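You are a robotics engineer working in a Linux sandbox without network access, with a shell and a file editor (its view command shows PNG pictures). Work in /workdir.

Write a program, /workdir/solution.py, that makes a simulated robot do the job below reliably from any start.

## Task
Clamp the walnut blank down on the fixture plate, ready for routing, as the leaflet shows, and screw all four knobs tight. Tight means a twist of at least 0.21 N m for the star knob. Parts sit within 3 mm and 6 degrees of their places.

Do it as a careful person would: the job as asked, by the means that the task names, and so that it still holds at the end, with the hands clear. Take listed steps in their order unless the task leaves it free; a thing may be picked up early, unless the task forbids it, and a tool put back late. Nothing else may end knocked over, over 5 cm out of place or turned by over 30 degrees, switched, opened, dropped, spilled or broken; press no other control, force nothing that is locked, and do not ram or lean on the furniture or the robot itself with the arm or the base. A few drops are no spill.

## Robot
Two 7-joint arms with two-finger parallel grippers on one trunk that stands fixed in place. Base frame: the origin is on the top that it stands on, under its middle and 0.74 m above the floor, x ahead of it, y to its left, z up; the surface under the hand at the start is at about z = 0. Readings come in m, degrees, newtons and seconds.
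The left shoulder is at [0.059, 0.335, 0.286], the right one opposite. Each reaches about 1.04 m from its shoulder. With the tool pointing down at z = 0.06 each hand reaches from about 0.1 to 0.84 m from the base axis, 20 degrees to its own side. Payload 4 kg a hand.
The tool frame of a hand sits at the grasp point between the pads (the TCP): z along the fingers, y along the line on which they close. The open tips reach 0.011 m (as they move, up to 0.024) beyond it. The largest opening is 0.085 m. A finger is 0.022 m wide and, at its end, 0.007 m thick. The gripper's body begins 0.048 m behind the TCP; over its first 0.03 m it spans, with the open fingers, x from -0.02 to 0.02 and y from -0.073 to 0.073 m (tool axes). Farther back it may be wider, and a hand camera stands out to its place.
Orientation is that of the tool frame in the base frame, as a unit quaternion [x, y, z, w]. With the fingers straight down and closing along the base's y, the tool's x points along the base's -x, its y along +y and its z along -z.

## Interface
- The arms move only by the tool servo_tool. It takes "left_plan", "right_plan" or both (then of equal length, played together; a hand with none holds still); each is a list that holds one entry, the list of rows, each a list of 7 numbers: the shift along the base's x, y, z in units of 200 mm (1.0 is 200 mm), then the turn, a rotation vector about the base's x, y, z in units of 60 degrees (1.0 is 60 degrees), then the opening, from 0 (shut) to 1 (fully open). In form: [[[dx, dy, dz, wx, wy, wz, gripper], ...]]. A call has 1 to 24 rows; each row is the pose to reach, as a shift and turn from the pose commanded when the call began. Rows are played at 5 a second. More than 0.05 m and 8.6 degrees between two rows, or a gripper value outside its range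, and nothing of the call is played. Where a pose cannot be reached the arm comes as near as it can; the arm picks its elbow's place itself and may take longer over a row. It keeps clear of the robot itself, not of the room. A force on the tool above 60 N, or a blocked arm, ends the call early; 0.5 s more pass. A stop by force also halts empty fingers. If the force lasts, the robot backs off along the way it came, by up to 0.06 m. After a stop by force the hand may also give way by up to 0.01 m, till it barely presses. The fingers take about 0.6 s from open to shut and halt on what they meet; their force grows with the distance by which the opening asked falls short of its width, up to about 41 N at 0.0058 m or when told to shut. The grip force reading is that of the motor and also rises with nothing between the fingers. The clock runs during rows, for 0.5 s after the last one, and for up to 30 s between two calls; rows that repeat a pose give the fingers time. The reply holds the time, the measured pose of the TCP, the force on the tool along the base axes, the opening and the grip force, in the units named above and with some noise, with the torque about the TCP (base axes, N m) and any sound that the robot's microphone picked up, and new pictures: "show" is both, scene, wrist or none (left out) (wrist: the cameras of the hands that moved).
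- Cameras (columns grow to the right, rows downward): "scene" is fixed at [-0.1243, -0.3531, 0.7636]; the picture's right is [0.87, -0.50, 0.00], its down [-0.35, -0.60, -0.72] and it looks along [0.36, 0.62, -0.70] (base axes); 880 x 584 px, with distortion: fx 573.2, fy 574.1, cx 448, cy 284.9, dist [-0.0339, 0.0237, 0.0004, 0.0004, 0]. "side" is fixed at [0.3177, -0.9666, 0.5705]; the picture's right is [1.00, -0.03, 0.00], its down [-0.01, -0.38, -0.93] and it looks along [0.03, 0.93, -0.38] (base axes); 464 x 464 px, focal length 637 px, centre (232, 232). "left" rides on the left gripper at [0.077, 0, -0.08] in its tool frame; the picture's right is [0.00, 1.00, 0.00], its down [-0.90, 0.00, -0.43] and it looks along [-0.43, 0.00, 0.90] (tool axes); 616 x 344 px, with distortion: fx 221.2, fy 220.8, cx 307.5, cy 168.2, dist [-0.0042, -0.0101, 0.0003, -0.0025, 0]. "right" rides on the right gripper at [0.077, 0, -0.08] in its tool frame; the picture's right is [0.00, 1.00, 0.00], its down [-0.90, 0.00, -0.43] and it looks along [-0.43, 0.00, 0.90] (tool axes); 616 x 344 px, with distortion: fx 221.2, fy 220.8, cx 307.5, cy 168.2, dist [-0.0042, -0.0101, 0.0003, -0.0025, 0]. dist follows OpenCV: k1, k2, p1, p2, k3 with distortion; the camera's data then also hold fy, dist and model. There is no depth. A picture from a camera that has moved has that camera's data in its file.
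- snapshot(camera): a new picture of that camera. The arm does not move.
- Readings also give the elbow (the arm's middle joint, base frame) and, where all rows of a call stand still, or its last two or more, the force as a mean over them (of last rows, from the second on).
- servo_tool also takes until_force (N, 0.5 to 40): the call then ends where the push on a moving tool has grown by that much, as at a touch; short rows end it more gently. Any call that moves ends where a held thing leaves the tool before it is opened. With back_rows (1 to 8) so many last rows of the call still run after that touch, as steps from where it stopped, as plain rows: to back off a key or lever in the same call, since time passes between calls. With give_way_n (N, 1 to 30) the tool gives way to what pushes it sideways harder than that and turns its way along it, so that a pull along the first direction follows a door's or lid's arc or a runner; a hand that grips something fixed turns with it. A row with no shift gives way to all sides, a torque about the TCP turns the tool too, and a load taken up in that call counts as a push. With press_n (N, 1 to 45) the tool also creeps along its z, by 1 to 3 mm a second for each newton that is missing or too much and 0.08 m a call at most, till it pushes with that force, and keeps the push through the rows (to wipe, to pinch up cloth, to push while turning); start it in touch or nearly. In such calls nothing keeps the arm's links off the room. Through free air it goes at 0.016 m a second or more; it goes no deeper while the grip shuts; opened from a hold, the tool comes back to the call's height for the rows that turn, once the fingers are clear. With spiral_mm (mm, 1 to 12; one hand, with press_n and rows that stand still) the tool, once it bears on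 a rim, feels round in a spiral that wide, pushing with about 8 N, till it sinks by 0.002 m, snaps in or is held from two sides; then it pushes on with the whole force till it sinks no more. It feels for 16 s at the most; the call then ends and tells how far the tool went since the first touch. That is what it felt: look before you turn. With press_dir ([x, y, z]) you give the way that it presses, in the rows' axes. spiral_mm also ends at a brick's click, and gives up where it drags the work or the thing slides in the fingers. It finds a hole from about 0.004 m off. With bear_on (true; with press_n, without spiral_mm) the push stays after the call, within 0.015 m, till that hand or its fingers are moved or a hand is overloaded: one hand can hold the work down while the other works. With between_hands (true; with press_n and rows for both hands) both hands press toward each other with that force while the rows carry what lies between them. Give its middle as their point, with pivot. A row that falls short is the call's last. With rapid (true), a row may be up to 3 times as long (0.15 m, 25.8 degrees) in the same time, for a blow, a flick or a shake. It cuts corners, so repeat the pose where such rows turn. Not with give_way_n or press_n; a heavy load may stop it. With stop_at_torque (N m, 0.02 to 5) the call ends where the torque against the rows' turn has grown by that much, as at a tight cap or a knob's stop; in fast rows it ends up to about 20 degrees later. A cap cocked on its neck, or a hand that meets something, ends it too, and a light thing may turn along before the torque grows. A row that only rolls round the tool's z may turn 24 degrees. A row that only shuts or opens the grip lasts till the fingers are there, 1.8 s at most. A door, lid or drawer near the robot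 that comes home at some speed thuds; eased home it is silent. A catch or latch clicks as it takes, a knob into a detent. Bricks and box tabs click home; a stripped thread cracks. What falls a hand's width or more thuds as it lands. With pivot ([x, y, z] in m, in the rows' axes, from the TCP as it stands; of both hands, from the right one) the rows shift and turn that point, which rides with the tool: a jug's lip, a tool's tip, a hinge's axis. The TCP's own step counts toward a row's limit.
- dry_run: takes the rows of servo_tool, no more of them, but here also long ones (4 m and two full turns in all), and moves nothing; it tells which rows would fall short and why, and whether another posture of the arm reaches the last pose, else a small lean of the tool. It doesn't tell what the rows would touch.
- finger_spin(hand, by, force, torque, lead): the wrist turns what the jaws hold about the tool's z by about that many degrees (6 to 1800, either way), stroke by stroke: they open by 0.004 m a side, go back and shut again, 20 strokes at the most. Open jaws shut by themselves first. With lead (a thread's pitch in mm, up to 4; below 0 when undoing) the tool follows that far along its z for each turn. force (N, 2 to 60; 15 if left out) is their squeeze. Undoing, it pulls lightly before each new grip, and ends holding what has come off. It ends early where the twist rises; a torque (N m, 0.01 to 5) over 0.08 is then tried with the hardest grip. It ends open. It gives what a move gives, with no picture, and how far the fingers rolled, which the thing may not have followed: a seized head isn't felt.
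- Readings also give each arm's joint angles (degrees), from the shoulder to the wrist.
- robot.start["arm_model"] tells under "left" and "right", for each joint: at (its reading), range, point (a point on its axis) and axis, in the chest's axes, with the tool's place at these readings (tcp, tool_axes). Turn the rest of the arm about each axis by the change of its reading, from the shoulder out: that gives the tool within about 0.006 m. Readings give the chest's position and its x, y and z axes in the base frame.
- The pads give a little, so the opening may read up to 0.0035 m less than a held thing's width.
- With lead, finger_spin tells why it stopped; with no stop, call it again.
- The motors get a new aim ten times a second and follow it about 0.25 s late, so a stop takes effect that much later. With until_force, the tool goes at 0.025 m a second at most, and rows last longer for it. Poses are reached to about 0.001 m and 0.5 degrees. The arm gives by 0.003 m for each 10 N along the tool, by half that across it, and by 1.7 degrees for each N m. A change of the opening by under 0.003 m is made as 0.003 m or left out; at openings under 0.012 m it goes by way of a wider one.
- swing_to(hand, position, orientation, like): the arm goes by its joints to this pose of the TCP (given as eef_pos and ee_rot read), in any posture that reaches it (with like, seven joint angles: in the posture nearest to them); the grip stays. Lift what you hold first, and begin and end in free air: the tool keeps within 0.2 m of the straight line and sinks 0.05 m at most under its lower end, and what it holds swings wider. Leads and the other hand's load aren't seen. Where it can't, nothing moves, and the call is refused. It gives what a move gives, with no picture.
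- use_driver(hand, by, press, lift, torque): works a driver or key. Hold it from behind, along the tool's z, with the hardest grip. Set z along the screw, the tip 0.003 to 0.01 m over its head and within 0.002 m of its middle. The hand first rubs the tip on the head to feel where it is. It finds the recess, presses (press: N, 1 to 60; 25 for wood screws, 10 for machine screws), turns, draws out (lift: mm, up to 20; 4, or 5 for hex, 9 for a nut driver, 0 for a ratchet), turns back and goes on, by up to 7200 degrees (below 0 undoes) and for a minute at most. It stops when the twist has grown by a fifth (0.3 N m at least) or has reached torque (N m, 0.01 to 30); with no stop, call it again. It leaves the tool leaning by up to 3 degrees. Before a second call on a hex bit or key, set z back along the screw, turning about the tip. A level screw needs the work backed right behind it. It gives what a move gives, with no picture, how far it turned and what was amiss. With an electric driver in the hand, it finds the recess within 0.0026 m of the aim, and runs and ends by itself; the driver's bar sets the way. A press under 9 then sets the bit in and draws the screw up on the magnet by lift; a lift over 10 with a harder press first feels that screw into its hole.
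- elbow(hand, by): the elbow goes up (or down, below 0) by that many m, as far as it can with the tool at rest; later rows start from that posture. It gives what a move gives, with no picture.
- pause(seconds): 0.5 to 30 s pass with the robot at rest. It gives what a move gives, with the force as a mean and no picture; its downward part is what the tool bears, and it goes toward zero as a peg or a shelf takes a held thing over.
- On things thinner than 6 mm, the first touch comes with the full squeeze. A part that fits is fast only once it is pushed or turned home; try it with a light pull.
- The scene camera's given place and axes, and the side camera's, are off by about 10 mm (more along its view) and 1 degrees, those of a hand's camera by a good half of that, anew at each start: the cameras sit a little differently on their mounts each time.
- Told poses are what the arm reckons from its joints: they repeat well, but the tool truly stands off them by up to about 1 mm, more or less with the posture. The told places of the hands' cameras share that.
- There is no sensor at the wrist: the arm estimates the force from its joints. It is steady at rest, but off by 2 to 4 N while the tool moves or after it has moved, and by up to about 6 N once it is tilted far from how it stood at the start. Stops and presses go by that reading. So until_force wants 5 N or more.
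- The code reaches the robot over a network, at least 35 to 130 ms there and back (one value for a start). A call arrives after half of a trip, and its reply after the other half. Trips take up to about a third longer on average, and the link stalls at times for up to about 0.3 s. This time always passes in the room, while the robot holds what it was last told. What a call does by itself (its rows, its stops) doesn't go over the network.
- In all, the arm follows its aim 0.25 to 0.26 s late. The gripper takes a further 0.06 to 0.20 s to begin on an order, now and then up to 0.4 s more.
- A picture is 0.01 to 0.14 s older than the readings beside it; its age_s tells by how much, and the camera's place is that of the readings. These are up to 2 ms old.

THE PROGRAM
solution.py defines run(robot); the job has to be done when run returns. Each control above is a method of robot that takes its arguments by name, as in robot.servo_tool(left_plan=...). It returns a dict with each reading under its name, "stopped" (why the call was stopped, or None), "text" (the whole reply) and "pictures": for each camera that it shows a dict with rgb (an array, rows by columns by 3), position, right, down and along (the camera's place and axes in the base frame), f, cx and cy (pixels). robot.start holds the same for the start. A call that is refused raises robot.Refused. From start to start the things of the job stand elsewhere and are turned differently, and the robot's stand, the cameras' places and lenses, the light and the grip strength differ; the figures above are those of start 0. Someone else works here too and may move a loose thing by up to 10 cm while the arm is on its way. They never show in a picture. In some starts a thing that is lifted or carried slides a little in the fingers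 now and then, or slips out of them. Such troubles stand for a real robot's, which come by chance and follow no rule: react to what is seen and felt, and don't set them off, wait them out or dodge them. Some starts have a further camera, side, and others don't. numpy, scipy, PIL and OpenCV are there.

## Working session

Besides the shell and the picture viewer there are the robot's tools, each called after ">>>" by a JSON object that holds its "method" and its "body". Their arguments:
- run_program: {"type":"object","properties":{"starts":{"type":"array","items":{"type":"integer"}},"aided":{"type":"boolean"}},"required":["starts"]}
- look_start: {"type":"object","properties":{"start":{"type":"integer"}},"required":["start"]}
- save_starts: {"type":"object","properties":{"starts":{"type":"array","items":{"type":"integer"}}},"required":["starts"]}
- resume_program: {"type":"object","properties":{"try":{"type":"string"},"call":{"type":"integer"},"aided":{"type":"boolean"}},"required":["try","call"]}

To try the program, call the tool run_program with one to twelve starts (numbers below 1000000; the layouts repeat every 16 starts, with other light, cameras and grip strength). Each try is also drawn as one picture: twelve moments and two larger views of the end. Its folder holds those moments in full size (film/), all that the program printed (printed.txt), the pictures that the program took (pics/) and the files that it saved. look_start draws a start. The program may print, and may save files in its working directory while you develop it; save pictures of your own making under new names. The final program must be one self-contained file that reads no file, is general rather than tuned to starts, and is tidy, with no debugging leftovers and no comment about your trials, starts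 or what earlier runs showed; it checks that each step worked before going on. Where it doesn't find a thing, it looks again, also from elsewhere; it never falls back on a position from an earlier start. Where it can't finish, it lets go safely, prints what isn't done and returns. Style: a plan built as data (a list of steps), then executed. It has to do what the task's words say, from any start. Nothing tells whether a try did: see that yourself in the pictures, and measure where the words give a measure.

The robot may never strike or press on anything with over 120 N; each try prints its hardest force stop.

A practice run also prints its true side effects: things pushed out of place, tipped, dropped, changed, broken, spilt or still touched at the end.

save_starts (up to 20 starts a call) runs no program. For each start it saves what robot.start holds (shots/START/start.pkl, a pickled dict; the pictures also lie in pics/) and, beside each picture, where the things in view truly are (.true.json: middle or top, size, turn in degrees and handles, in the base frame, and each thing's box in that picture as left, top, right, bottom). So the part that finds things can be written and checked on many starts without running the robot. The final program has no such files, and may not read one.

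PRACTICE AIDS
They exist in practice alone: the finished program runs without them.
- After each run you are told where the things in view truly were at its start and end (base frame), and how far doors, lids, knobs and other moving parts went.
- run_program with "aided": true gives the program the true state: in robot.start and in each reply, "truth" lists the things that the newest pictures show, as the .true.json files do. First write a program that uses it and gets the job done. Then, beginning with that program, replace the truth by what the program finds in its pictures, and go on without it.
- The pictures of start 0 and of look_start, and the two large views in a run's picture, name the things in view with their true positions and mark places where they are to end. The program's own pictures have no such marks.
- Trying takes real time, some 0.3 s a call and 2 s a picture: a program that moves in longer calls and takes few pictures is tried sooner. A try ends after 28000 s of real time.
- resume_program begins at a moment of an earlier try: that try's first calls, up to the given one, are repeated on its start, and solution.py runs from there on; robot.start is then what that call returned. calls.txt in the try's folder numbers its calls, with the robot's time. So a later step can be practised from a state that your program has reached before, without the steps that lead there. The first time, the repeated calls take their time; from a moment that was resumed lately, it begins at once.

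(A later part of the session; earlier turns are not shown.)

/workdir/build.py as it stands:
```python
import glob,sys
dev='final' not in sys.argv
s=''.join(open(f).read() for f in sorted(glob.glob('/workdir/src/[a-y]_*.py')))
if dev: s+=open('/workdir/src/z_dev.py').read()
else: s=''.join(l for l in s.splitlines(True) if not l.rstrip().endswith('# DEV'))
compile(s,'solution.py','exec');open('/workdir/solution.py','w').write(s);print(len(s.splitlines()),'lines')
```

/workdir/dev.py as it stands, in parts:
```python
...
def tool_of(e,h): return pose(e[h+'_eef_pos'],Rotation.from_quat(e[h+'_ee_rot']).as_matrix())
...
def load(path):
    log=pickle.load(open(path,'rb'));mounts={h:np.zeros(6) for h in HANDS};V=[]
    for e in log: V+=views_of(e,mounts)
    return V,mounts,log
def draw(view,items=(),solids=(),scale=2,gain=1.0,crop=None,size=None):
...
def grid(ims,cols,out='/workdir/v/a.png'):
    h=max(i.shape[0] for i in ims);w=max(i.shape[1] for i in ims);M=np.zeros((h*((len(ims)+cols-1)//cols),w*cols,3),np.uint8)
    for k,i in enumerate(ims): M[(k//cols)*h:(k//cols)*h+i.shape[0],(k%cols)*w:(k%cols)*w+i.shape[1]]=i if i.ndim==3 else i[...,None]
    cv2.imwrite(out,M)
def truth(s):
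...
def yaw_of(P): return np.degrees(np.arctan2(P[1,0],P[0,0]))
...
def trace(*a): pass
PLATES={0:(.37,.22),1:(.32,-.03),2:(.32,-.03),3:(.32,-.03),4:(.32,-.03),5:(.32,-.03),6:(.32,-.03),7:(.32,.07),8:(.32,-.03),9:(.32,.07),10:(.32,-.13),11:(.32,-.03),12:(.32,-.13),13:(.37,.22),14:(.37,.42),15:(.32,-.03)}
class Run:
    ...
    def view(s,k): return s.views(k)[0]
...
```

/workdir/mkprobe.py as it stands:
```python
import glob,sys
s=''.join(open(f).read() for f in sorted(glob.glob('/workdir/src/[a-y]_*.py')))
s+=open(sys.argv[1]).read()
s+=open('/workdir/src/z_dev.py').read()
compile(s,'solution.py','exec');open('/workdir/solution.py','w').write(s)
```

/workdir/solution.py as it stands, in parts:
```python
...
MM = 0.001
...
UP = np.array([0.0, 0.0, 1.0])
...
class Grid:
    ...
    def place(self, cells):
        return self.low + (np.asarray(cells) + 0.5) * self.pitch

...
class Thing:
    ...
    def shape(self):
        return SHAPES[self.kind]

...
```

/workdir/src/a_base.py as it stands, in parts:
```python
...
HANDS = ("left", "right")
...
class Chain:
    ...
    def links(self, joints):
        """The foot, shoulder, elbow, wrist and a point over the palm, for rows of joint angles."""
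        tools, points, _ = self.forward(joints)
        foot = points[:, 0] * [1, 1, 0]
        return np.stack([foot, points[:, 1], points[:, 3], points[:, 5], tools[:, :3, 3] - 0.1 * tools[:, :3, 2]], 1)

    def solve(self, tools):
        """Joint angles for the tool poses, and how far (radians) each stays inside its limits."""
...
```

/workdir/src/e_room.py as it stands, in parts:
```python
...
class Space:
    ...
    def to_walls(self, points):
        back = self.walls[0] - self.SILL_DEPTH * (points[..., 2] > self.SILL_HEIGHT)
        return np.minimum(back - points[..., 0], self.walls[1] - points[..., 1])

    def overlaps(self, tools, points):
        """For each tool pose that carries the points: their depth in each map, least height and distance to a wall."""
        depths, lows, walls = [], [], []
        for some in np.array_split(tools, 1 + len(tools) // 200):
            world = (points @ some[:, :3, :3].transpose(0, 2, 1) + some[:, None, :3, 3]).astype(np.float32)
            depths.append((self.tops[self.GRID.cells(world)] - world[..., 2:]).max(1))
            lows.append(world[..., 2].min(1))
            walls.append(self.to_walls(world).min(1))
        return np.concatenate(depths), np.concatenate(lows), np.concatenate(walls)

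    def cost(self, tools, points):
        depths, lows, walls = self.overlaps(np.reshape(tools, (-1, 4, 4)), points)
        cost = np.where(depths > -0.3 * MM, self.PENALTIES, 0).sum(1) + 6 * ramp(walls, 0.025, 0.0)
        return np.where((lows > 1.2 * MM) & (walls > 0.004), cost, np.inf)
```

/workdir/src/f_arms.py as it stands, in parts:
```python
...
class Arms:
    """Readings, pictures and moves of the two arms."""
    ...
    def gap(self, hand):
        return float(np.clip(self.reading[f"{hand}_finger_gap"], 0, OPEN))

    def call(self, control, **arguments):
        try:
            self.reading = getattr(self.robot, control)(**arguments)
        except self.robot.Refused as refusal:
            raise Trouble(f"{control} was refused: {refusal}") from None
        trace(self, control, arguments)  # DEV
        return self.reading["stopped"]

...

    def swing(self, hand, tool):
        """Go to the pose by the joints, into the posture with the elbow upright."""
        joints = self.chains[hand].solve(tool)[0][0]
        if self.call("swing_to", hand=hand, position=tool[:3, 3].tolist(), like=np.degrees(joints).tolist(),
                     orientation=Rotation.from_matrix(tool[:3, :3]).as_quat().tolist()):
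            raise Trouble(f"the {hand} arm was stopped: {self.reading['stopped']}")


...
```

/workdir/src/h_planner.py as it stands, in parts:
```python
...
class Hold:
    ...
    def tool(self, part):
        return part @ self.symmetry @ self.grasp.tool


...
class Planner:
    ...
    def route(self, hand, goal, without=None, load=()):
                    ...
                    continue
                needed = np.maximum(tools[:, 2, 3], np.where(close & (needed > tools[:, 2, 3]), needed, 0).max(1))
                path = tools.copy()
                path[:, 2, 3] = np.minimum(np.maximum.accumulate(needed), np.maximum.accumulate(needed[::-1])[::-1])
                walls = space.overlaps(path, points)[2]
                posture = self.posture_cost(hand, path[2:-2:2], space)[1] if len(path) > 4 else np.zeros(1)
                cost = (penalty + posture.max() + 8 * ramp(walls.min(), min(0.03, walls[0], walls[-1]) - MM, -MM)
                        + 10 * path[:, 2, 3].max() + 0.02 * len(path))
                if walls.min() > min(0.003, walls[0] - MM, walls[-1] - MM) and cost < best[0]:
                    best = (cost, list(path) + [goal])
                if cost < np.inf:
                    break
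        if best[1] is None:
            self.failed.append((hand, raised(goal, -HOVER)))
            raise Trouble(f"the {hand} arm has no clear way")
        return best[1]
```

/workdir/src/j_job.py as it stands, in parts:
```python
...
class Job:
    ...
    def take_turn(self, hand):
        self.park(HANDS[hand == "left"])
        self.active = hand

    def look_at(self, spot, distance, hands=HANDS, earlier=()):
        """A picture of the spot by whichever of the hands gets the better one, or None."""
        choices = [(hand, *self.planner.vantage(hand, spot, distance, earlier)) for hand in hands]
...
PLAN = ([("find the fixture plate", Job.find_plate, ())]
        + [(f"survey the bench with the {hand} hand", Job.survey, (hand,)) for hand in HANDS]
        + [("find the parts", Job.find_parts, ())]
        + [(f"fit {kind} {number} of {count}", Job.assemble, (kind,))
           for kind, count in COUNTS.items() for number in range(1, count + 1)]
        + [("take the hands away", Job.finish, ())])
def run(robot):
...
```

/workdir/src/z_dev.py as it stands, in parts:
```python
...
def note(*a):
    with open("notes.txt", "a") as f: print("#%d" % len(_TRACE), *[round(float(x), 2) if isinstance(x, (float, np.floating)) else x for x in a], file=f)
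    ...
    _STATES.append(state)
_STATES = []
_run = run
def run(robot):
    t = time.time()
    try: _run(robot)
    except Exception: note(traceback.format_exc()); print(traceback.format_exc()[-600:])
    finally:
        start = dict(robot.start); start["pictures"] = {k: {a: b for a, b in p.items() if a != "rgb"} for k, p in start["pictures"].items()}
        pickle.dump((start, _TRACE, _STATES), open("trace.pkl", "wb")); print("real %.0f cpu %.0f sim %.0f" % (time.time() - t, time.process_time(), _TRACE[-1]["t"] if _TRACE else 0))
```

View /workdir/runs/012_start1/film.png

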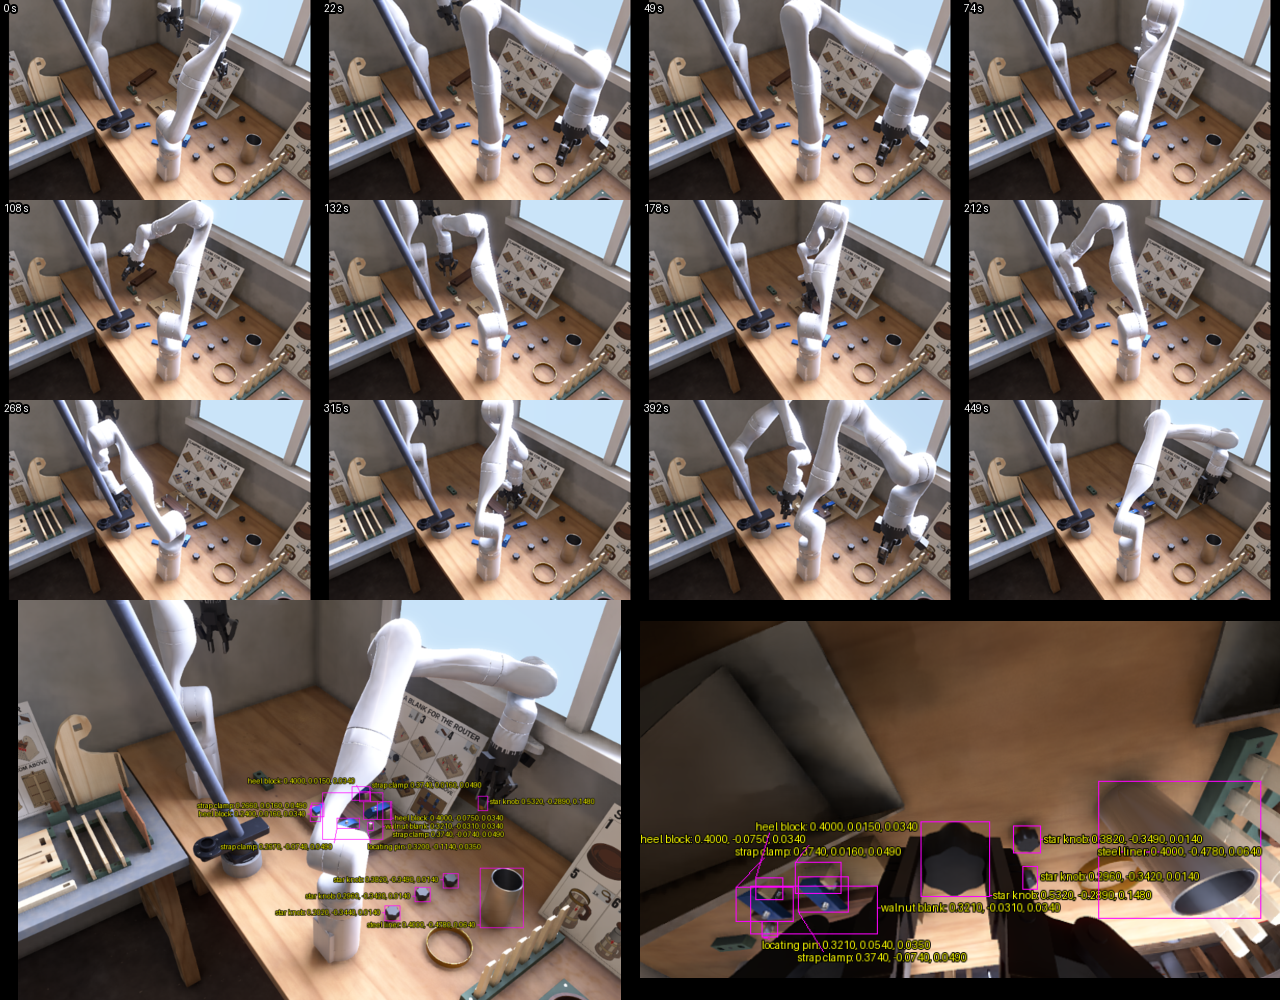

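```bash
cd /workdir && cat > t11.py <<'EOF'
from dev import *
R=Run('012_start1');print(R.states[-1]['walls'],R.states[-1]['leaflet'][:3,3],yaw_of(R.states[-1]['leaflet']))
for k in (70,71,155,156,157,158,159,163,164):
    r=R.trace[k-1];T=tool_of(r,'right');print(k,r['t'],T[:3,3]*1000,'x',T[:3,0],'z',T[:3,2],r['right_ft_force'],r['right_wrist_torque'],r['right_joint angles'],r['stopped'] and r['stopped'][:30])
    L=CH['right'].links(np.radians(r['right_joint angles']))[0];print('     wrist',L[3]*1000,'elbow',L[2]*1000)
print(R.trace[155]['text'][-700:])
EOF
python3 t11.py; ls runs/012_start1/film
```

```text
[0.7 0.7] [ 0.45 -0.    0.01] 2.1574680911327735
70 209.7 [72.3 60.  80.7] x [-0.32  0.91 -0.26] z [ 0.09 -0.25 -0.96] [1.4, 1.3, -0.7] [-0.15, 0.39, -0.02] [70.9, 43.3, -32.7, 99.7, 28.1, 61.4, -7.2] None
     wrist [ 45.51 137.18 379.56] elbow [159.58 -61.87 594.62]
71 211.5 [71.4 59.9 54.9] x [-0.32  0.91 -0.25] z [ 0.09 -0.24 -0.97] [1.7, 0.6, -0.5] [-0.09, 0.43, 0.1] [71.7, 45.5, -31.3, 101.4, 29.9, 57.1, -8.7] None
     wrist [ 45.37 133.46 354.29] elbow [159.43 -49.34 583.31]
155 417.4 [ 156.1 -593.1  329.5] x [ 0.34 -0.94  0.  ] z [ 0. -0. -1.] [1.5, 0.5, 0.2] [-0.13, 0.35, 0.07] [-167.8, -21.9, -68.9, 104.6, -20.7, 84.0, 32.5] None
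     wrist [ 154.53 -592.73  639.26] elbow [ 216.67 -286.47  674.2 ]
156 421.5 [ 555.  -321.7  180.2] x [ 0.96 -0.29  0.04] z [ 0.04  0.01 -1.  ] [1.7, 0.1, 0.3] [0.01, 0.42, 0.17] [-144.8, -45.7, -112.3, 89.1, -45.4, 73.4, 21.8] stopped in row 17 (right hand)
     wrist [ 541.84 -325.59  489.5 ] elbow [ 301.13 -142.52  575.66]
157 427.8 [ 557.2 -306.   176.5] x [ 0.96 -0.26  0.05] z [ 0.06  0.02 -1.  ] [1.2, 0.7, -0.1] [-0.05, 0.07, 0.13] [-143.2, -45.5, -112.7, 90.0, -46.4, 72.1, 22.5] stopped in row 3 (right hand):
     wrist [ 538.73 -313.12  485.99] elbow [ 294.95 -136.44  576.74]
158 434.4 [ 557.9 -300.3  165.1] x [ 0.97 -0.25  0.05] z [ 0.06  0.02 -1.  ] [-0.4, -0.6, 0.8] [-0.01, 0.22, 0.15] [-142.8, -46.4, -113.3, 91.1, -47.7, 70.6, 23.5] stopped in row 3 (right hand):
     wrist [ 538.33 -308.15  473.48] elbow [ 297.15 -132.03  571.94]
159 440.9 [ 562.8 -296.1  100. ] x [ 0.97 -0.24 -0.01] z [-0.01  0.   -1.  ] [1.0, 1.3, -1.8] [-0.26, 0.15, 0.27] [-144.8, -54.2, -116.7, 89.6, -50.6, 69.3, 24.2] None
     wrist [ 565.08 -295.88  409.59] elbow [ 333.02 -119.48  527.53]
163 446.7 [ 561.9 -295.5   51.8] x [ 0.98 -0.22 -0.  ] z [-0.  0. -1.] [2.1, -1.0, -0.9] [0.19, 0.3, 0.13] [-146.0, -57.6, -120.2, 92.4, -54.7, 63.5, 27.9] None
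     wrist [ 562.04 -296.8   361.67] elbow [ 348.47 -117.35  506.82]
164 448.8 [ 534.3 -289.4  168.5] x [ 0.95 -0.24 -0.18] z [-0.18  0.01 -0.98] [0.7, 0.1, -1.8] [-0.11, 0.28, 0.14] [-146.1, -52.0, -113.7, 79.6, -42.4, 87.7, 18.2] stopped in row 7 (right hand):
     wrist [ 590.28 -294.32  472.82] elbow [ 330.06 -131.25  540.46]
.0431, 0.309, 0.706]
right_eef_pos: [0.555, -0.3217, 0.1802]
right_ee_rot: [0.989, -0.147, 0.02, -0.009]
right_ft_force: [1.7, 0.1, 0.3]
right_wrist_torque: [0.01, 0.42, 0.17]
right_finger_gap: 0.04
right_finger_force: 0.0
right_joint angles: [-144.8, -45.7, -112.3, 89.1, -45.4, 73.4, 21.8]
right_elbow: [0.3011, -0.1429, 0.5759]
right joints allow a turn about the tool's z of: [210.0, -180.0]
chest position: [-0.0, 0.0, 0.286]
chest axes: [[1.0, 0.0001, 0.0], [-0.0001, 1.0, 0.0], [0.0, 0.0, 1.0]]
stops so far: 1, the hardest at 60 N
stopped in row 17 (right hand): the force on the tool passed its limit at 60 N (the readings are from after the stop); the commanded pose is now the measured one
00_0s.png
01_22s.png
02_49s.png
03_74s.png
04_108s.png
05_132s.png
06_178s.png
07_212s.png
08_268s.png
09_315s.png
10_392s.png
11_449s.png
```

```bash
cd /workdir && grep -h "down stopped" runs/012_start1/notes.txt | sed 's/stopped in row.*got//' ; cat > t11.py <<'EOF'
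from dev import *
R=Run('012_start1')
print(R.trace[70]['text'][-330:])
for k in range(1,len(R.trace)+1):
    r=R.trace[k-1]
    if r['pictures'] and k%2==0:
        print(k,*[('%s j2 %4.0f j3 %4.0f off %3.0f |'%(h[0],r[h+'_joint angles'][1],r[h+'_joint angles'][2],1000*np.linalg.norm(CH[h].links(CH[h].solve(tool_of(r,h))[0])[0][2]-r[h+'_elbow']))) for h in HANDS],end='   ' if k%4 else '\n')
print()
for s in range(16):
    T=truth(s);k,P=max(T,key=lambda t:t[1][0,3]);print(s,k,round((PLATES[s][0]+0.375-P[0,3])*1000),end='; ')
EOF
python3 t11.py; python3 - <<'EOF'
import pickle
s,t,_=pickle.load(open('/workdir/runs/012_start3/trace.pkl','rb'))
for r in t[-3:]: print(r['t'],r['left_eef_pos'],r['left_finger_gap'],r['left_finger_force'],len(r['arguments']['left_plan'][0]))
print(t[-1]['text'][-420:])
EOF
```

```text
#54    down  [ -8.4    0.39 -34.39  -0.11  -0.02  -0.2 ] [2.5, 0.3, -1.5]
#82    down  [-3.06  0.1  -6.36  0.   -0.08  0.24] [-0.5, -0.5, 1.8]
#107    down  [-0.08  0.02 -3.62 -0.01  0.25  0.19] [0.0, -0.4, 1.0]
#141    down  [  0.3   -0.69 -17.6   -0.22   0.01   0.32] [0.6, -1.8, 1.4]
1599, -0.0489, 0.5829]
right hand out of reach, approached as far as the arm can: row 6 (row 6: the arm would meet the robot's body; short by 0.004 m and 0.0 degrees)
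right joints allow a turn about the tool's z of: [210.0, -220.0]
chest position: [-0.0, 0.0, 0.286]
chest axes: [[1.0, 0.0, 0.0], [0.0, 1.0, 0.0], [0.0, 0.0, 1.0]]
2 l j2   16 j3  -33 off  47 | r j2  -21 j3   -0 off   1 |   4 l j2  -21 j3   -0 off   1 | r j2  -21 j3   -0 off   1 |
6 l j2   16 j3  -33 off  50 | r j2   -5 j3   29 off  19 |   8 l j2   33 j3    6 off  14 | r j2   -5 j3   29 off  19 |
10 l j2   44 j3  -63 off 182 | r j2   -5 j3   29 off  18 |   14 l j2  -27 j3  -38 off 192 | r j2   -5 j3   29 off  18 |   16 l j2   -3 j3  -21 off  11 | r j2    8 j3  -27 off  23 |
18 l j2   -3 j3  -21 off  11 | r j2   15 j3    6 off  10 |   20 l j2   -3 j3  -21 off  11 | r j2   34 j3  -53 off 137 |
22 l j2   -3 j3  -21 off  11 | r j2   -7 j3  -58 off  56 |   24 l j2   -3 j3  -21 off  11 | r j2   -7 j3   -2 off   2 |
26 l j2   -3 j3  -21 off  11 | r j2   43 j3  -51 off 154 |   30 l j2   -3 j3  -21 off  11 | r j2   54 j3  -23 off  69 |   32 l j2   -3 j3  -21 off  11 | r j2   37 j3  -19 off  55 |
36 l j2   -3 j3  -21 off  11 | r j2   35 j3  -19 off  54 |
40 l j2   -3 j3  -21 off  10 | r j2   59 j3  -22 off  58 |
42 l j2   -3 j3  -21 off  10 | r j2   26 j3  -19 off  47 |   46 l j2   -3 j3  -21 off  10 | r j2   23 j3  -21 off  44 |   50 l j2   -3 j3  -21 off  10 | r j2   72 j3  -41 off  93 |   52 l j2   -3 j3  -21 off  10 | r j2   39 j3  -27 off  80 |
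58 l j2   -3 j3  -21 off  10 | r j2   38 j3   -8 off  22 |   64 l j2   -3 j3  -21 off  11 | r j2   52 j3  -53 off 179 |
68 l j2   -3 j3  -21 off  11 | r j2   50 j3  -54 off 177 |
78 l j2   46 j3  -26 off  95 | r j2   -5 j3   28 off  16 |   80 l j2   49 j3  -39 off 134 | r j2   -5 j3   28 off  16 |
88 l j2   -3 j3  -13 off   6 | r j2  -47 j3 -164 off  61 |
100 l j2   -3 j3  -13 off   6 | r j2  -39 j3 -136 off 141 |
108 l j2   -3 j3  -13 off   6 | r j2  -37 j3 -162 off  63 |
110 l j2   -3 j3  -13 off   6 | r j2  -32 j3 -159 off  67 |   114 l j2   48 j3  -41 off 130 | r j2  -22 j3  -69 off 176 |   124 l j2   52 j3  -20 off  55 | r j2  -22 j3  -69 off 176 |
134 l j2   55 j3  -32 off  91 | r j2  -22 j3  -69 off 175 |   142 l j2   46 j3  -28 off  88 | r j2  -22 j3  -69 off 175 |   144 l j2   42 j3  -30 off  86 | r j2  -22 j3  -69 off 175 |
148 l j2   46 j3  -34 off 123 | r j2  -22 j3  -69 off 175 |
150 l j2   39 j3  -38 off 113 | r j2  -22 j3  -69 off 175 |   154 l j2   37 j3  -38 off 109 | r j2  -22 j3  -69 off 175 |   156 l j2   -4 j3  -11 off   6 | r j2  -46 j3 -112 off 207 |
158 l j2   -4 j3  -11 off   6 | r j2  -46 j3 -113 off 209 |   162 l j2   -4 j3  -11 off   6 | r j2  -59 j3 -122 off 217 |   164 l j2   -4 j3  -11 off   5 | r j2  -52 j3 -114 off 205 |

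0 strap 214; 1 knob 132; 2 block 153; 3 blank 274; 4 block 194; 5 knob 91; 6 knob 158; 7 strap 246; 8 strap 203; 9 knob 179; 10 block 188; 11 knob 50; 12 knob 155; 13 block 163; 14 strap 207; 15 strap 188; 152.3 [0.4207, 0.3504, 0.0226] 0.0561 43.4 2
153.2 [0.4208, 0.3508, 0.0406] 0.0561 43.4 1
154.7 [0.4355, 0.261, 0.0979] 0.0004 2.9 16
]
right_finger_gap: 0.0224
right_finger_force: 0.1
right_joint angles: [-13.4, -8.0, 50.0, 107.0, 6.2, 78.4, -7.9]
right_elbow: [0.006, -0.3249, 0.703]
left joints allow a turn about the tool's z of: [240.0, -240.0]
chest position: [0.0001, 0.0, 0.2857]
chest axes: [[1.0, 0.0, 0.0], [0.0, 1.0, 0.0], [0.0, 0.0, 1.0]]
stopped in row 5 (left hand): the held thing left the tool; the commanded pose is now the measured one
```

```bash
cd /workdir && python3 - <<'EOF'
import re
def sub(f,a,b):
    s=open(f).read(); assert s.count(a)==1,(f,a,s.count(a)); open(f,'w').write(s.replace(a,b))
sub('src/e_room.py','''        depths, lows, walls = self.overlaps(np.reshape(tools, (-1, 4, 4)), points)
''','''        depths, lows, walls = self.overlaps(np.reshape(tools, (-1, 4, 4)), points, lift=0.13)
''')
sub('src/e_room.py','''    def overlaps(self, tools, points):''','''    def overlaps(self, tools, points, lift=0.0):''')
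sub('src/e_room.py','''self.to_walls(world).min(1)''','''self.to_walls(world + UP * lift).min(1)''')
sub('src/h_planner.py','''walls.min() > min(0.003, walls[0] - MM, walls[-1] - MM)''','''walls.min() > min(0.003, walls[0] - MM)''')
sub('src/j_job.py','''        self.active = hand

''','''        self.active = hand
        self.arms.raise_elbow(hand)

''')
sub('src/f_arms.py','''    def swing(self''','''    def raise_elbow(self, hand):
        """Bring back an elbow that has drifted from its upright place."""
        chain = self.chains[hand]
        upright = chain.links(chain.solve(self.tool(hand))[0])[0, 2]
        if np.linalg.norm(upright - self.reading[f"{hand}_elbow"]) > 0.06:
            self.call("elbow", hand=hand, by=0.2)
            note("   elbow", np.linalg.norm(upright - self.reading[f"{hand}_elbow"]), self.reading["t"], self.reading["text"][-150:])  # DEV

    def swing(self''')
s=open('src/z_dev.py').read()
s=s.replace('''_STATES = []
_run = run
''','''_STATES = []
_RESUME = None
def _restore(robot):
    import base64, zlib
    start, st = pickle.loads(zlib.decompress(base64.b64decode(_RESUME)))
    for k in ("arm_model", "chest position"): robot.start.setdefault(k, start[k])
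    robot.start.setdefault("pictures", {})
    job = Job(robot); b = job.bench
    for h in HANDS: job.arms.mounts[h] = st["mounts"][h]
    b.plate, b.plates, b.walls = st["plate"], st["plates"], st["walls"]
    b.leaflet = None if st["leaflet"] is None else Thing("leaflet", st["leaflet"]); b.holder = None if st["holder"] is None else Thing("holder", st["holder"])
    b.things = [Thing(k, p) for k, p in st["things"]]
    for sl, i in zip(b.slots, st["slots"]): sl.thing = None if i is None else b.things[i]
    v = b.clutter.votes; v[..., 1] = 2 * np.unpackbits(st["clutter"])[:v[..., 0].size].reshape(v.shape[:-1])
    job.planner.parks, job.active, job.arms.opening = st["parks"], st["active"], st["opening"]
    return job, st["number"]
_run = run
''').replace('''    try: _run(robot)
''','''    global Job, PLAN
    try:
        if _RESUME:
            job, number = _restore(robot); PLAN = [(w, a if k >= number else lambda *x: None, x) for k, (w, a, x) in enumerate(PLAN)]
            Job = type("Job", (Job,), {"__new__": lambda cls, robot: job})
        _run(robot)
''')
open('src/z_dev.py','w').write(s)
open('mkresume.py','w').write('''import sys,pickle,base64,zlib,subprocess
subprocess.run(['python3']+(['mkprobe.py',sys.argv[3]] if len(sys.argv)>3 else ['build.py']))
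start,trace,states=pickle.load(open('runs/%s/trace.pkl'%sys.argv[1],'rb'))
st=[s for s in states if s['call']<=int(sys.argv[2])][-1];print('call',st['call'],'step',st['number'],'t',trace[st['call']-1]['t'])
s=open('solution.py').read().replace('_RESUME = None','_RESUME = %r'%base64.b64encode(zlib.compress(pickle.dumps(({k:start[k] for k in ("arm_model","chest position")},st)))))
open('solution.py','w').write(s)
''')
EOF
python3 mkresume.py 012_start1 154; sed -n '152,157p' runs/012_start1/calls.txt | cut -c1-150
```

```text
1721 lines
call 154 step 15 t 407.1
152 404.6 s servo_tool
153 405.7 s servo_tool
154 407.1 s servo_tool
155 417.4 s servo_tool
156 421.5 s servo_tool
157 427.8 s servo_tool
```

>>> {"method": "resume_program", "body": {"try": "012_start1", "call": 154}}

```text
start 1: the program ran to its end; ended at 1099 s after 60 calls; force stops 0; side effects: none; picture: runs/013_start1/film.png
truly, at the start (base frame, m): locating pin middle [0.21, 0.286, 0.029], turned -90.0 degrees; locating pin middle [0.21, 0.234, 0.029], turned -90.0 degrees; walnut blank middle [0.343, 0.337, 0.01], turned 18.0 degrees; heel block middle [0.072, 0.055, 0.017], turned -160.0 degrees; strap clamp middle [0.23, -0.238, 0.006], turned -58.0 degrees; heel block middle [0.07, 0.112, 0.017], turned 33.0 degrees; strap clamp middle [0.114, -0.176, 0.006], turned 39.0 degrees; heel block middle [0.515, 0.257, 0.017], turned -157.0 degrees; strap clamp middle [0.113, -0.03, 0.006], turned 74.0 degrees; heel block middle [0.185, 0.144, 0.017], turned -87.0 degrees; strap clamp middle [0.357, -0.196, 0.006], turned -102.0 degrees; star knob middle [0.382, -0.349, 0.014], turned -79.0 degrees; star knob middle [0.202, -0.344, 0.014], turned 43.0 degrees; star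 knob middle [0.296, -0.342, 0.014], turned 47.0 degrees; star knob middle [0.563, -0.296, 0.014], turned 77.0 degrees; fixture leaflet middle [0.548, 0.002, 0.133], turned -88.0 degrees
truly, at the end (base frame, m): locating pin middle [0.32, -0.114, 0.035], turned -110.0 degrees; locating pin middle [0.32, 0.054, 0.035], turned -111.0 degrees; walnut blank middle [0.321, -0.03, 0.034], turned -90.0 degrees; heel block middle [0.24, -0.074, 0.033], turned 90.0 degrees; strap clamp middle [0.374, 0.016, 0.049], turned -91.0 degrees; heel block middle [0.4, -0.075, 0.033], turned 91.0 degrees; strap clamp middle [0.267, -0.074, 0.049], turned 89.0 degrees; heel block middle [0.24, 0.016, 0.033], turned 90.0 degrees; strap clamp middle [0.266, 0.016, 0.049], turned 90.0 degrees; heel block middle [0.4, 0.015, 0.033], turned 90.0 degrees; strap clamp middle [0.374, -0.074, 0.049], turned -91.0 degrees; star knob middle [0.272, 0.015, 0.068], turned 30.0 degrees; star knob middle [0.272, -0.075, 0.068], turned 97.0 degrees; star knob middle [0.368, 0.015, 0.068], turned 42.0 degrees; star knob middle [0.368, -0.075, 0.068], turned -52.0 degrees; pale stave middle [0.213, -0.595, 0.067], turned -180.0 degrees
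The blank is clamped and all four knobs are tight.
real 972 cpu 18 sim 1099
```

```bash
cd /workdir && grep -v "^left_\|^right_\|^chest\|vantage\|joints allow" runs/013_start1/notes.txt | cut -c1-330 | sed 's/; the commanded pose.*got//' | head -60; cat runs/013_start1/printed.txt
```

```text
#0 STEP find the fixture plate 407.1
#0 STEP survey the bench with the left hand 407.1
#0 STEP survey the bench with the right hand 407.1
#0 STEP find the parts 407.1
#0 STEP fit pin 1 of 2 407.1
#0 STEP fit pin 2 of 2 407.1
#0 STEP fit blank 1 of 1 407.1
#0 STEP fit block 1 of 4 407.1
#0 STEP fit block 2 of 4 407.1
#0 STEP fit block 3 of 4 407.1
#0 STEP fit block 4 of 4 407.1
#0 STEP fit strap 1 of 4 407.1
#0 STEP fit strap 2 of 4 407.1
#0 STEP fit strap 3 of 4 407.1
#0 STEP fit strap 4 of 4 407.1
#0 STEP fit knob 1 of 4 407.1
#0  move knob left [ 295.92 -342.22   14.58] -> [48. 45. 55.] cost 3.3 lean [0] 0.03 0.04
#1    elbow 0.06 413.7 , 84.0, 32.5]
#2    refit knob 0.85 [-0.02  1.33 -0.2 ] 0.7
#4    at grasp [ 0.09  0.04  0.99 -0.11 -0.13 -0.07]
#5    gap 29.6 30.0
#5    closed 0.78 0.76 [-0.47  1.55  0.17  0.09  0.05 -1.17]
#7    in hand 0.34 0.79 [-0.26  0.14  0.24  0.16 -2.01 -0.17]
#7    plate 0.85 0.48 [-1.26  1.08  0.05 -0.1   0.15  0.08]
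#8    above [ 0.27  0.29  0.3   0.01  0.2  -0.32]
#9       call servo_tool stopped in row 7 (left hand): the force on the tool changed by as much as was asked []
#9    touch stopped in row 7 (left hand): the force on the tool changed by as much as was asked [ 1.04  0.63 -6.6   0.16  0.26  0.19] [0.9, -1.7, -0.4]
#10    spin [ 0.78 -1.9   3.4 ] 491.8 t: 491.8
fingers rolled: 930.0
strokes: 6
#11    spin [ 1.68 -1.2   1.6 ] 551.2 t: 551.2
fingers rolled: 720.0
strokes: 5
#12       call finger_spin the twist at the wrist rose to the torque asked for []
#12    spin [ 0.18 -1.9   1.4 ] 574.3 t: 574.3
fingers rolled: 71.0
strokes: 3
stopped: the twist at the wrist rose to the torque asked for
#14    placed 0.67 1.00 [ 0.94 -0.85  0.62 -1.45 -0.24  8.47]
#14 STEP fit knob 2 of 4 577.2
#14  move knob left [ 201.56 -343.89   14.36] -> [-48. -45.  55.] cost 3.9 lean [0] 0.03 0.04
#15    elbow 0.06 582.9 .5, 83.9, 32.2]
#16    refit knob 0.85 [-0.49  1.52 -0.76] -1.6
#18    at grasp [ 0.22  0.7   0.42 -0.01 -0.02  0.11]
#19    gap 30.0 30.0
#19    closed 0.81 0.68 [ 0.03 -0.12  0.64  0.04  0.03 -0.3 ]
#21    in hand 0.88 0.68 [ 0.26 -0.33 -1.43 -0.21  0.23  0.18]
#21    plate 0.85 0.30 [-0.04 -0.29 -0.42 -0.02  0.04 -0.07]
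#22    above [ 0.22  0.2   0.2  -0.1  -0.11 -0.04]
#23       call servo_tool stopped in row 5 (left hand): the force on the tool changed by as much as was asked []
#23    touch stopped in row 5 (left hand): the force on the tool changed by as much as was asked [-0.1   0.36 -5.7  -0.1  -0.11 -0.04] [0.9, -1.1, 1.8]
#24    spin [ 0.94 -1.59  1.7 ] 662.7 t: 662.7
fingers rolled: 930.0
strokes: 6
#25    spin [ 0.74 -1.09 -0.5 ] 722.1 t: 722.1
fingers rolled: 720.0
strokes: 5
#26       call finger_spin the twist at the wrist rose to the torque asked for []
#26    spin [ 1.04 -1.59 -0.6 ] 745.4 t: 745.4
fingers rolled: 71.0
The blank is clamped and all four knobs are tight.
real 972 cpu 18 sim 1099
```

```bash
cd /workdir && python3 - <<'EOF'
import pickle,numpy as np
s,t,_=pickle.load(open('/workdir/runs/013_start1/trace.pkl','rb'))
for k,r in enumerate(t):
    if r['control'] in('finger_spin',): print(k+1,r['t'],round(r['left_eef_pos'][2]*1000,1),r.get('fingers rolled'),r.get('strokes'),r['left_finger_gap'],r['left_wrist_torque'],r['left_joint angles'][6],r['stopped'])
print([k for k in t[9].keys()]); print(t[9]['text'][-560:]); print(t[11]['text'][-400:])
print(t[0]['control'],t[0]['text'][-200:], t[0]['left_joint angles'])
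EOF
```

```text
10 491.8 92.4 930.0 6 0.0448 [0.3, 0.24, 0.03] 162.3 None
11 551.2 90.6 720.0 5 0.0448 [0.36, -0.12, -0.13] 163.4 None
12 574.3 90.4 71.0 3 0.0448 [0.15, -0.23, -0.19] 89.2 the twist at the wrist rose to the torque asked for
24 662.7 91.1 930.0 6 0.0444 [0.35, -0.31, 0.04] 161.4 None
25 722.1 88.9 720.0 5 0.0444 [0.2, 0.12, -0.02] 161.9 None
26 745.4 88.8 71.0 3 0.0444 [0.14, -0.11, -0.16] 78.7 the twist at the wrist rose to the torque asked for
40 840.4 329.6 940.0 6 0.0404 [0.44, -0.2, 0.06] -1.1 None
41 899.6 329.6 710.0 5 0.0404 [0.43, -0.2, 0.06] -1.1 None
42 922.9 329.6 71.0 3 0.0404 [0.45, -0.21, 0.07] -1.1 the twist at the wrist rose to the torque asked for
54 1009.8 329.6 940.0 6 0.0404 [0.45, -0.19, 0.07] -1.1 None
55 1068.6 329.6 720.0 5 0.0404 [0.46, -0.19, 0.07] -1.1 None
56 1092.2 329.6 71.0 3 0.0404 [0.46, -0.16, 0.06] -1.1 the twist at the wrist rose to the torque asked for
['stopped', 'text', 't', 'left_eef_pos', 'left_ee_rot', 'left_ft_force', 'left_mean force', 'left_wrist_torque', 'left_finger_gap', 'left_finger_force', 'left_joint angles', 'left_elbow', 'right_eef_pos', 'right_ee_rot', 'right_ft_force', 'right_mean force', 'right_wrist_torque', 'right_finger_gap', 'right_finger_force', 'right_joint angles', 'right_elbow', 'chest position', 'chest axes', 'fingers rolled', 'strokes', 'pictures', 'control', 'arguments', 'cpu']
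[8.2, 51.6, -63.6, 104.3, 54.6, 60.4, 162.3]
left_elbow: [0.3839, 0.292, 0.5519]
right_eef_pos: [0.156, -0.5931, 0.3296]
right_ee_rot: [0.819, -0.574, 0.002, -0.001]
right_ft_force: [1.6, 0.6, 0.1]
right_mean force: [1.54, 0.64, 0.13]
right_wrist_torque: [-0.14, 0.38, 0.07]
right_finger_gap: 0.05
right_finger_force: 0.0
right_joint angles: [-167.7, -21.8, -69.0, 104.6, -20.6, 84.0, 32.3]
right_elbow: [0.216, -0.2859, 0.6739]
chest position: [-0.0, 0.0, 0.286]
chest axes: [[1.0, 0.0, 0.0], [0.0, 1.0, 0.0], [0.0, 0.0, 1.0]]
fingers rolled: 930.0
strokes: 6
1.6, 0.69, 0.06]
right_wrist_torque: [-0.13, 0.39, 0.07]
right_finger_gap: 0.05
right_finger_force: 0.0
right_joint angles: [-167.6, -21.7, -69.0, 104.6, -20.5, 83.9, 32.2]
right_elbow: [0.215, -0.286, 0.675]
chest position: [-0.0, 0.0, 0.286]
chest axes: [[1.0, 0.0, 0.0], [0.0, 1.0, 0.0], [0.0, 0.0, 1.0]]
fingers rolled: 71.0
strokes: 3
stopped: the twist at the wrist rose to the torque asked for
elbow _joint angles: [-167.8, -21.9, -68.9, 104.6, -20.7, 84.0, 32.5]
right_elbow: [0.217, -0.2859, 0.6741]
chest position: [-0.0, 0.0, 0.286]
chest axes: [[1.0, 0.0, 0.0], [0.0, 1.0, 0.0], [0.0, 0.0, 1.0]] [30.5, 33.3, -23.5, 105.5, 1.5, 52.9, -52.1]
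```

View /workdir/runs/013_start1/film.png

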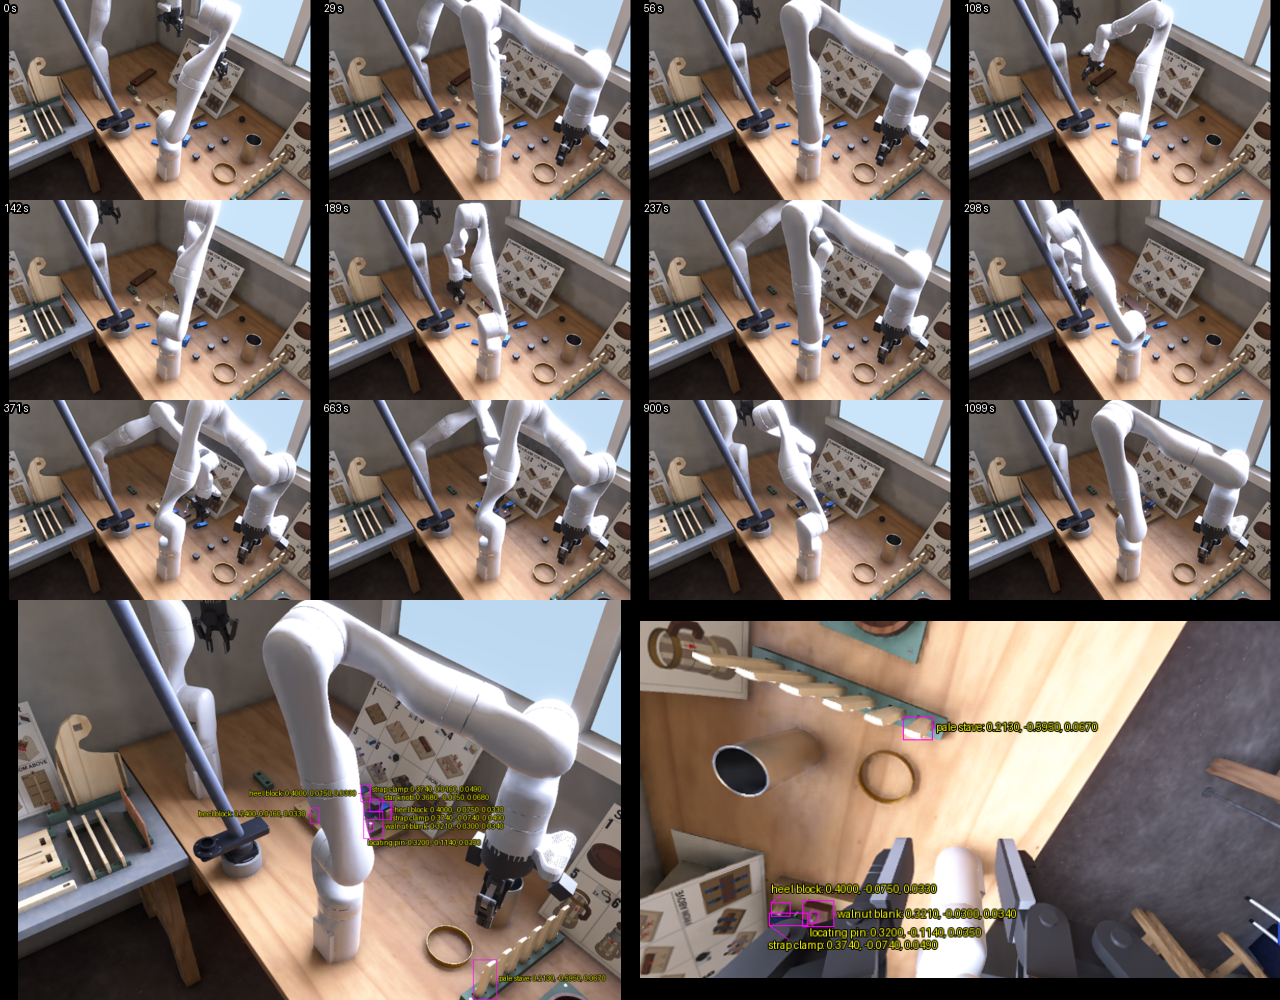

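```bash
cd /workdir && grep -n "finger_spin" runs/013_start1/calls.txt | head -4; cat > p_torque.py <<'EOF'

def run(robot):
    arms = Arms.__new__(Arms); arms.robot, arms.reading, arms.opening = robot, robot.start, {"left": 0.045, "right": 0.05}
    hand = "left"
    def row(deg, grip, n=3, **k):
        arms.call("servo_tool", left_plan=[[[0, 0, 0, 0, 0, -deg / 60, grip]] * n], **k)
        r = arms.reading; T = arms.tool(hand)
        return "%.1f/%.2f%s" % (-np.degrees(np.arctan2(T[1, 0], T[0, 0])) - y0, r["left_wrist_torque"][2], " " + r["stopped"] if r["stopped"] else "") + "".join(" " + l for l in r["text"].split("\n") if "sound" in l.lower() or "crack" in l.lower())
    T = arms.tool(hand); y0 = -np.degrees(np.arctan2(T[1, 0], T[0, 0]))
    print("open", *[row(d, 0.53) for d in (0, 2, 2, 2, -2, -2, -2, -2, 2)])
    print("shut", row(0, 0), row(0, 0), arms.gap(hand))
    print("on", *[row(1, 0) for _ in range(14)])
    print("back", *[row(-1, 0) for _ in range(4)])
    print("on", *[row(3, 0) for _ in range(24)], arms.gap(hand))
    print("open", row(0, 0.53), row(0, 0.53))
    print(robot.dry_run(left_plan=[[[0, 0, 0.5, 0, 0, 0, 0.5], [-1.5, 0, 0.5, 0, 0, 0, 0.5], [-1.5, 0, -0.1, 0, 0, 0, 0.5]]]))
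    print(robot.dry_run(left_plan=[[[0, 0, 0.5, 0, 0, 0, 0.5], [-0.5, 0, 0.5, 0, 0, 0, 0.5]]]))
EOF
python3 mkprobe.py p_torque.py
```

```text
165:165 491.8 s finger_spin
166:166 551.2 s finger_spin
167:167 574.3 s finger_spin
179:179 662.7 s finger_spin
```

>>> {"method": "resume_program", "body": {"try": "013_start1", "call": 167}}

```text
start 1: the program ran to its end; ended at 640 s after 57 calls; force stops 0; side effects: none; picture: runs/014_start1/film.png
truly, at the start (base frame, m): locating pin middle [0.21, 0.286, 0.029], turned -90.0 degrees; locating pin middle [0.21, 0.234, 0.029], turned -90.0 degrees; walnut blank middle [0.343, 0.337, 0.01], turned 18.0 degrees; heel block middle [0.072, 0.055, 0.017], turned -160.0 degrees; strap clamp middle [0.23, -0.238, 0.006], turned -58.0 degrees; heel block middle [0.07, 0.112, 0.017], turned 33.0 degrees; strap clamp middle [0.114, -0.176, 0.006], turned 39.0 degrees; heel block middle [0.515, 0.257, 0.017], turned -157.0 degrees; strap clamp middle [0.113, -0.03, 0.006], turned 74.0 degrees; heel block middle [0.185, 0.144, 0.017], turned -87.0 degrees; strap clamp middle [0.357, -0.196, 0.006], turned -102.0 degrees; star knob middle [0.382, -0.349, 0.014], turned -79.0 degrees; star knob middle [0.202, -0.344, 0.014], turned 43.0 degrees; star knob middle [0.296, -0.342, 0.014], turned 47.0 degrees; star knob middle [0.563, -0.296, 0.014], turned 77.0 degrees; fixture leaflet middle [0.548, 0.002, 0.133], turned -88.0 degrees
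truly, at the end (base frame, m): locating pin middle [0.32, -0.114, 0.035], turned -110.0 degrees; locating pin middle [0.32, 0.054, 0.035], turned -111.0 degrees; walnut blank middle [0.321, -0.03, 0.034], turned -90.0 degrees; heel block middle [0.24, -0.074, 0.034], turned 90.0 degrees; strap clamp middle [0.374, 0.016, 0.049], turned -91.0 degrees; heel block middle [0.4, -0.075, 0.034], turned 91.0 degrees; strap clamp middle [0.267, -0.074, 0.049], turned 89.0 degrees; heel block middle [0.24, 0.016, 0.034], turned 90.0 degrees; strap clamp middle [0.266, 0.016, 0.049], turned 90.0 degrees; heel block middle [0.4, 0.015, 0.033], turned 90.0 degrees; strap clamp middle [0.374, -0.074, 0.049], turned -91.0 degrees; star knob middle [0.382, -0.349, 0.014], turned -79.0 degrees; star knob middle [0.202, -0.344, 0.014], turned 43.0 degrees; star knob middle [0.368, 0.015, 0.068], turned 13.0 degrees; star knob middle [0.563, -0.296, 0.014], turned 77.0 degrees; fixture leaflet middle [0.548, 0.002, 0.133], turned -88.0 degrees
open 0.0/-0.21 2.0/0.00 3.8/-0.16 6.0/0.01 4.0/-0.07 2.2/0.06 -0.1/-0.01 -2.0/-0.06 -0.2/-0.06
shut -0.2/0.02 -0.1/-0.06 0.03
on 0.4/0.11 1.5/0.34 2.2/0.05 3.3/0.45 4.3/0.03 5.3/-0.08 6.3/0.19 7.4/0.62 8.3/0.54 9.2/-0.19 10.1/0.37 11.0/0.49 12.1/0.14 -347.0/0.46
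back -347.3/-0.17 12.1/0.04 11.1/-0.22 10.6/-0.43
on 12.2/0.52 -344.8/0.58 -342.0/0.68 -339.2/0.62 -336.0/0.83 -333.3/0.32 -330.3/0.67 -327.6/0.82 -324.6/0.50 -321.2/0.66 -318.5/0.54 -315.1/0.53 -312.1/0.83 -309.1/0.57 -306.1/0.30 -302.8/0.42 -299.8/0.27 -296.9/0.30 -293.5/0.39 -290.8/0.27 -287.5/0.12 -284.3/-0.05 -281.4/0.05 -278.1/0.01 0.0316
open -278.0/-0.05 -278.0/-0.06
{'stopped': None, 'text': "left hand would fall short: row 3 (row 3: the arm would meet the robot's body; short by 0.035 m and 0.0 degrees; no clear posture reaches the last pose from here)", 'left hand would fall short': "row 3 (row 3: the arm would meet the robot's body; short by 0.035 m and 0.0 degrees; no clear posture reaches the last pose from here)", 'pictures': {}}
{'stopped': None, 'text': 'every row is in reach', 'every row is in reach': '', 'pictures': {}}
real 189 cpu 1 sim 640
```

```bash
cd /workdir && cat > t12.py <<'EOF'
from dev import *
R=Run('012_start1');ims=[]
for a,b in ((28,30),(50,52),(61,64),(78,80),(103,105),(117,119)):
    for k in (a,b):
        v=R.view(k);ims.append(draw(v,crop=(np.array([308,200]),100),size=320,gain=1.6))
grid(ims,4)
EOF
python3 t12.py
```

```text
Traceback (most recent call last):
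  File "/workdir/t12.py", line 5, in <module>
    v=R.view(k);ims.append(draw(v,crop=(np.array([308,200]),100),size=320,gain=1.6))
  File "/workdir/dev.py", line 70, in view
    def view(s,k): return s.views(k)[0]
                          ~~~~~~~^^^
  File "/workdir/dev.py", line 65, in views
    n=0 if k==0 else s.calls.index(k)+1
                     ~~~~~~~~~~~~~^^^
ValueError: 28 is not in list
```

View /workdir/v/a.png

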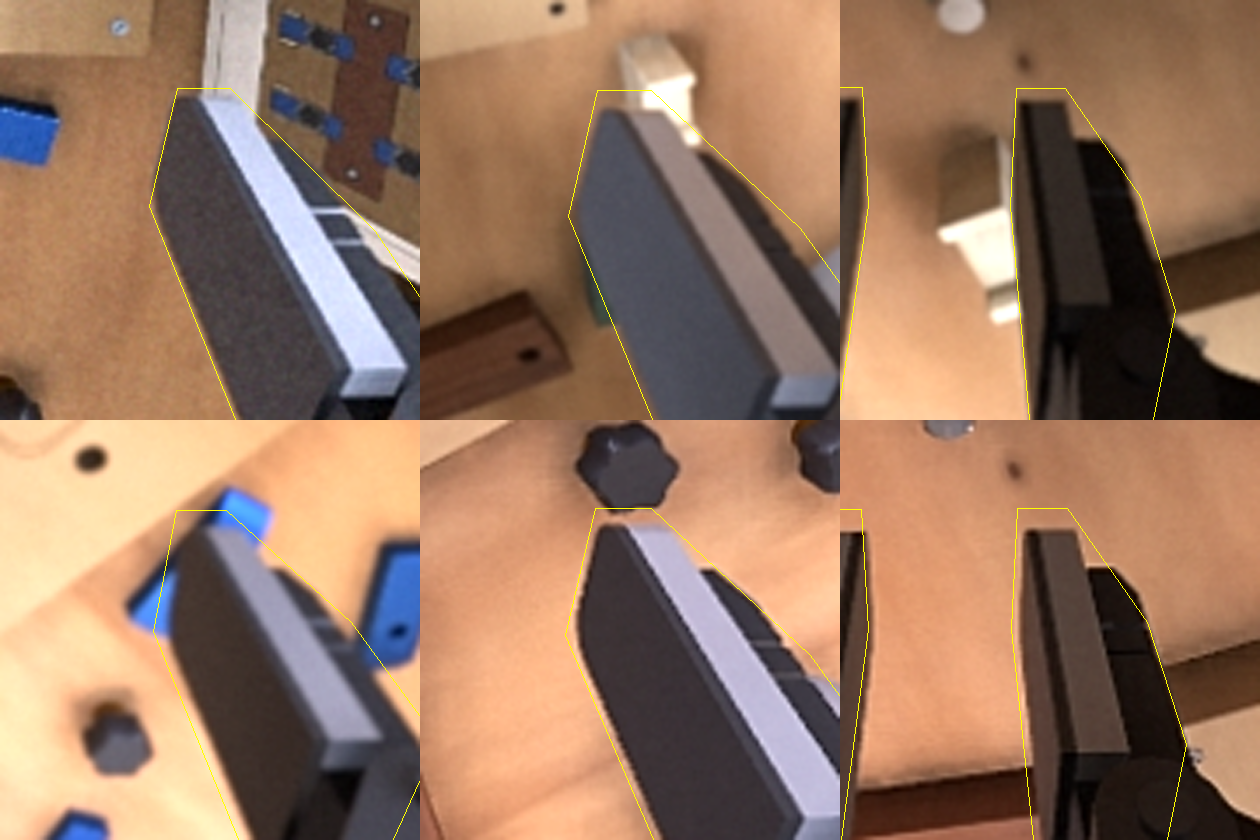

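```bash
cd /workdir && cat > t12.py <<'EOF'
from dev import *
R=Run('012_start1');ims=[]
for a,b in ((40,42),(50,52),(61,64),(78,80),(103,105),(117,119)):
    for k in (a,b):
        v=R.view(k);ims.append(draw(v,crop=(np.array([308,190]),90),size=300,gain=1.5))
grid(ims,4)
EOF
python3 t12.py && echo ok
```

```text
ok
```

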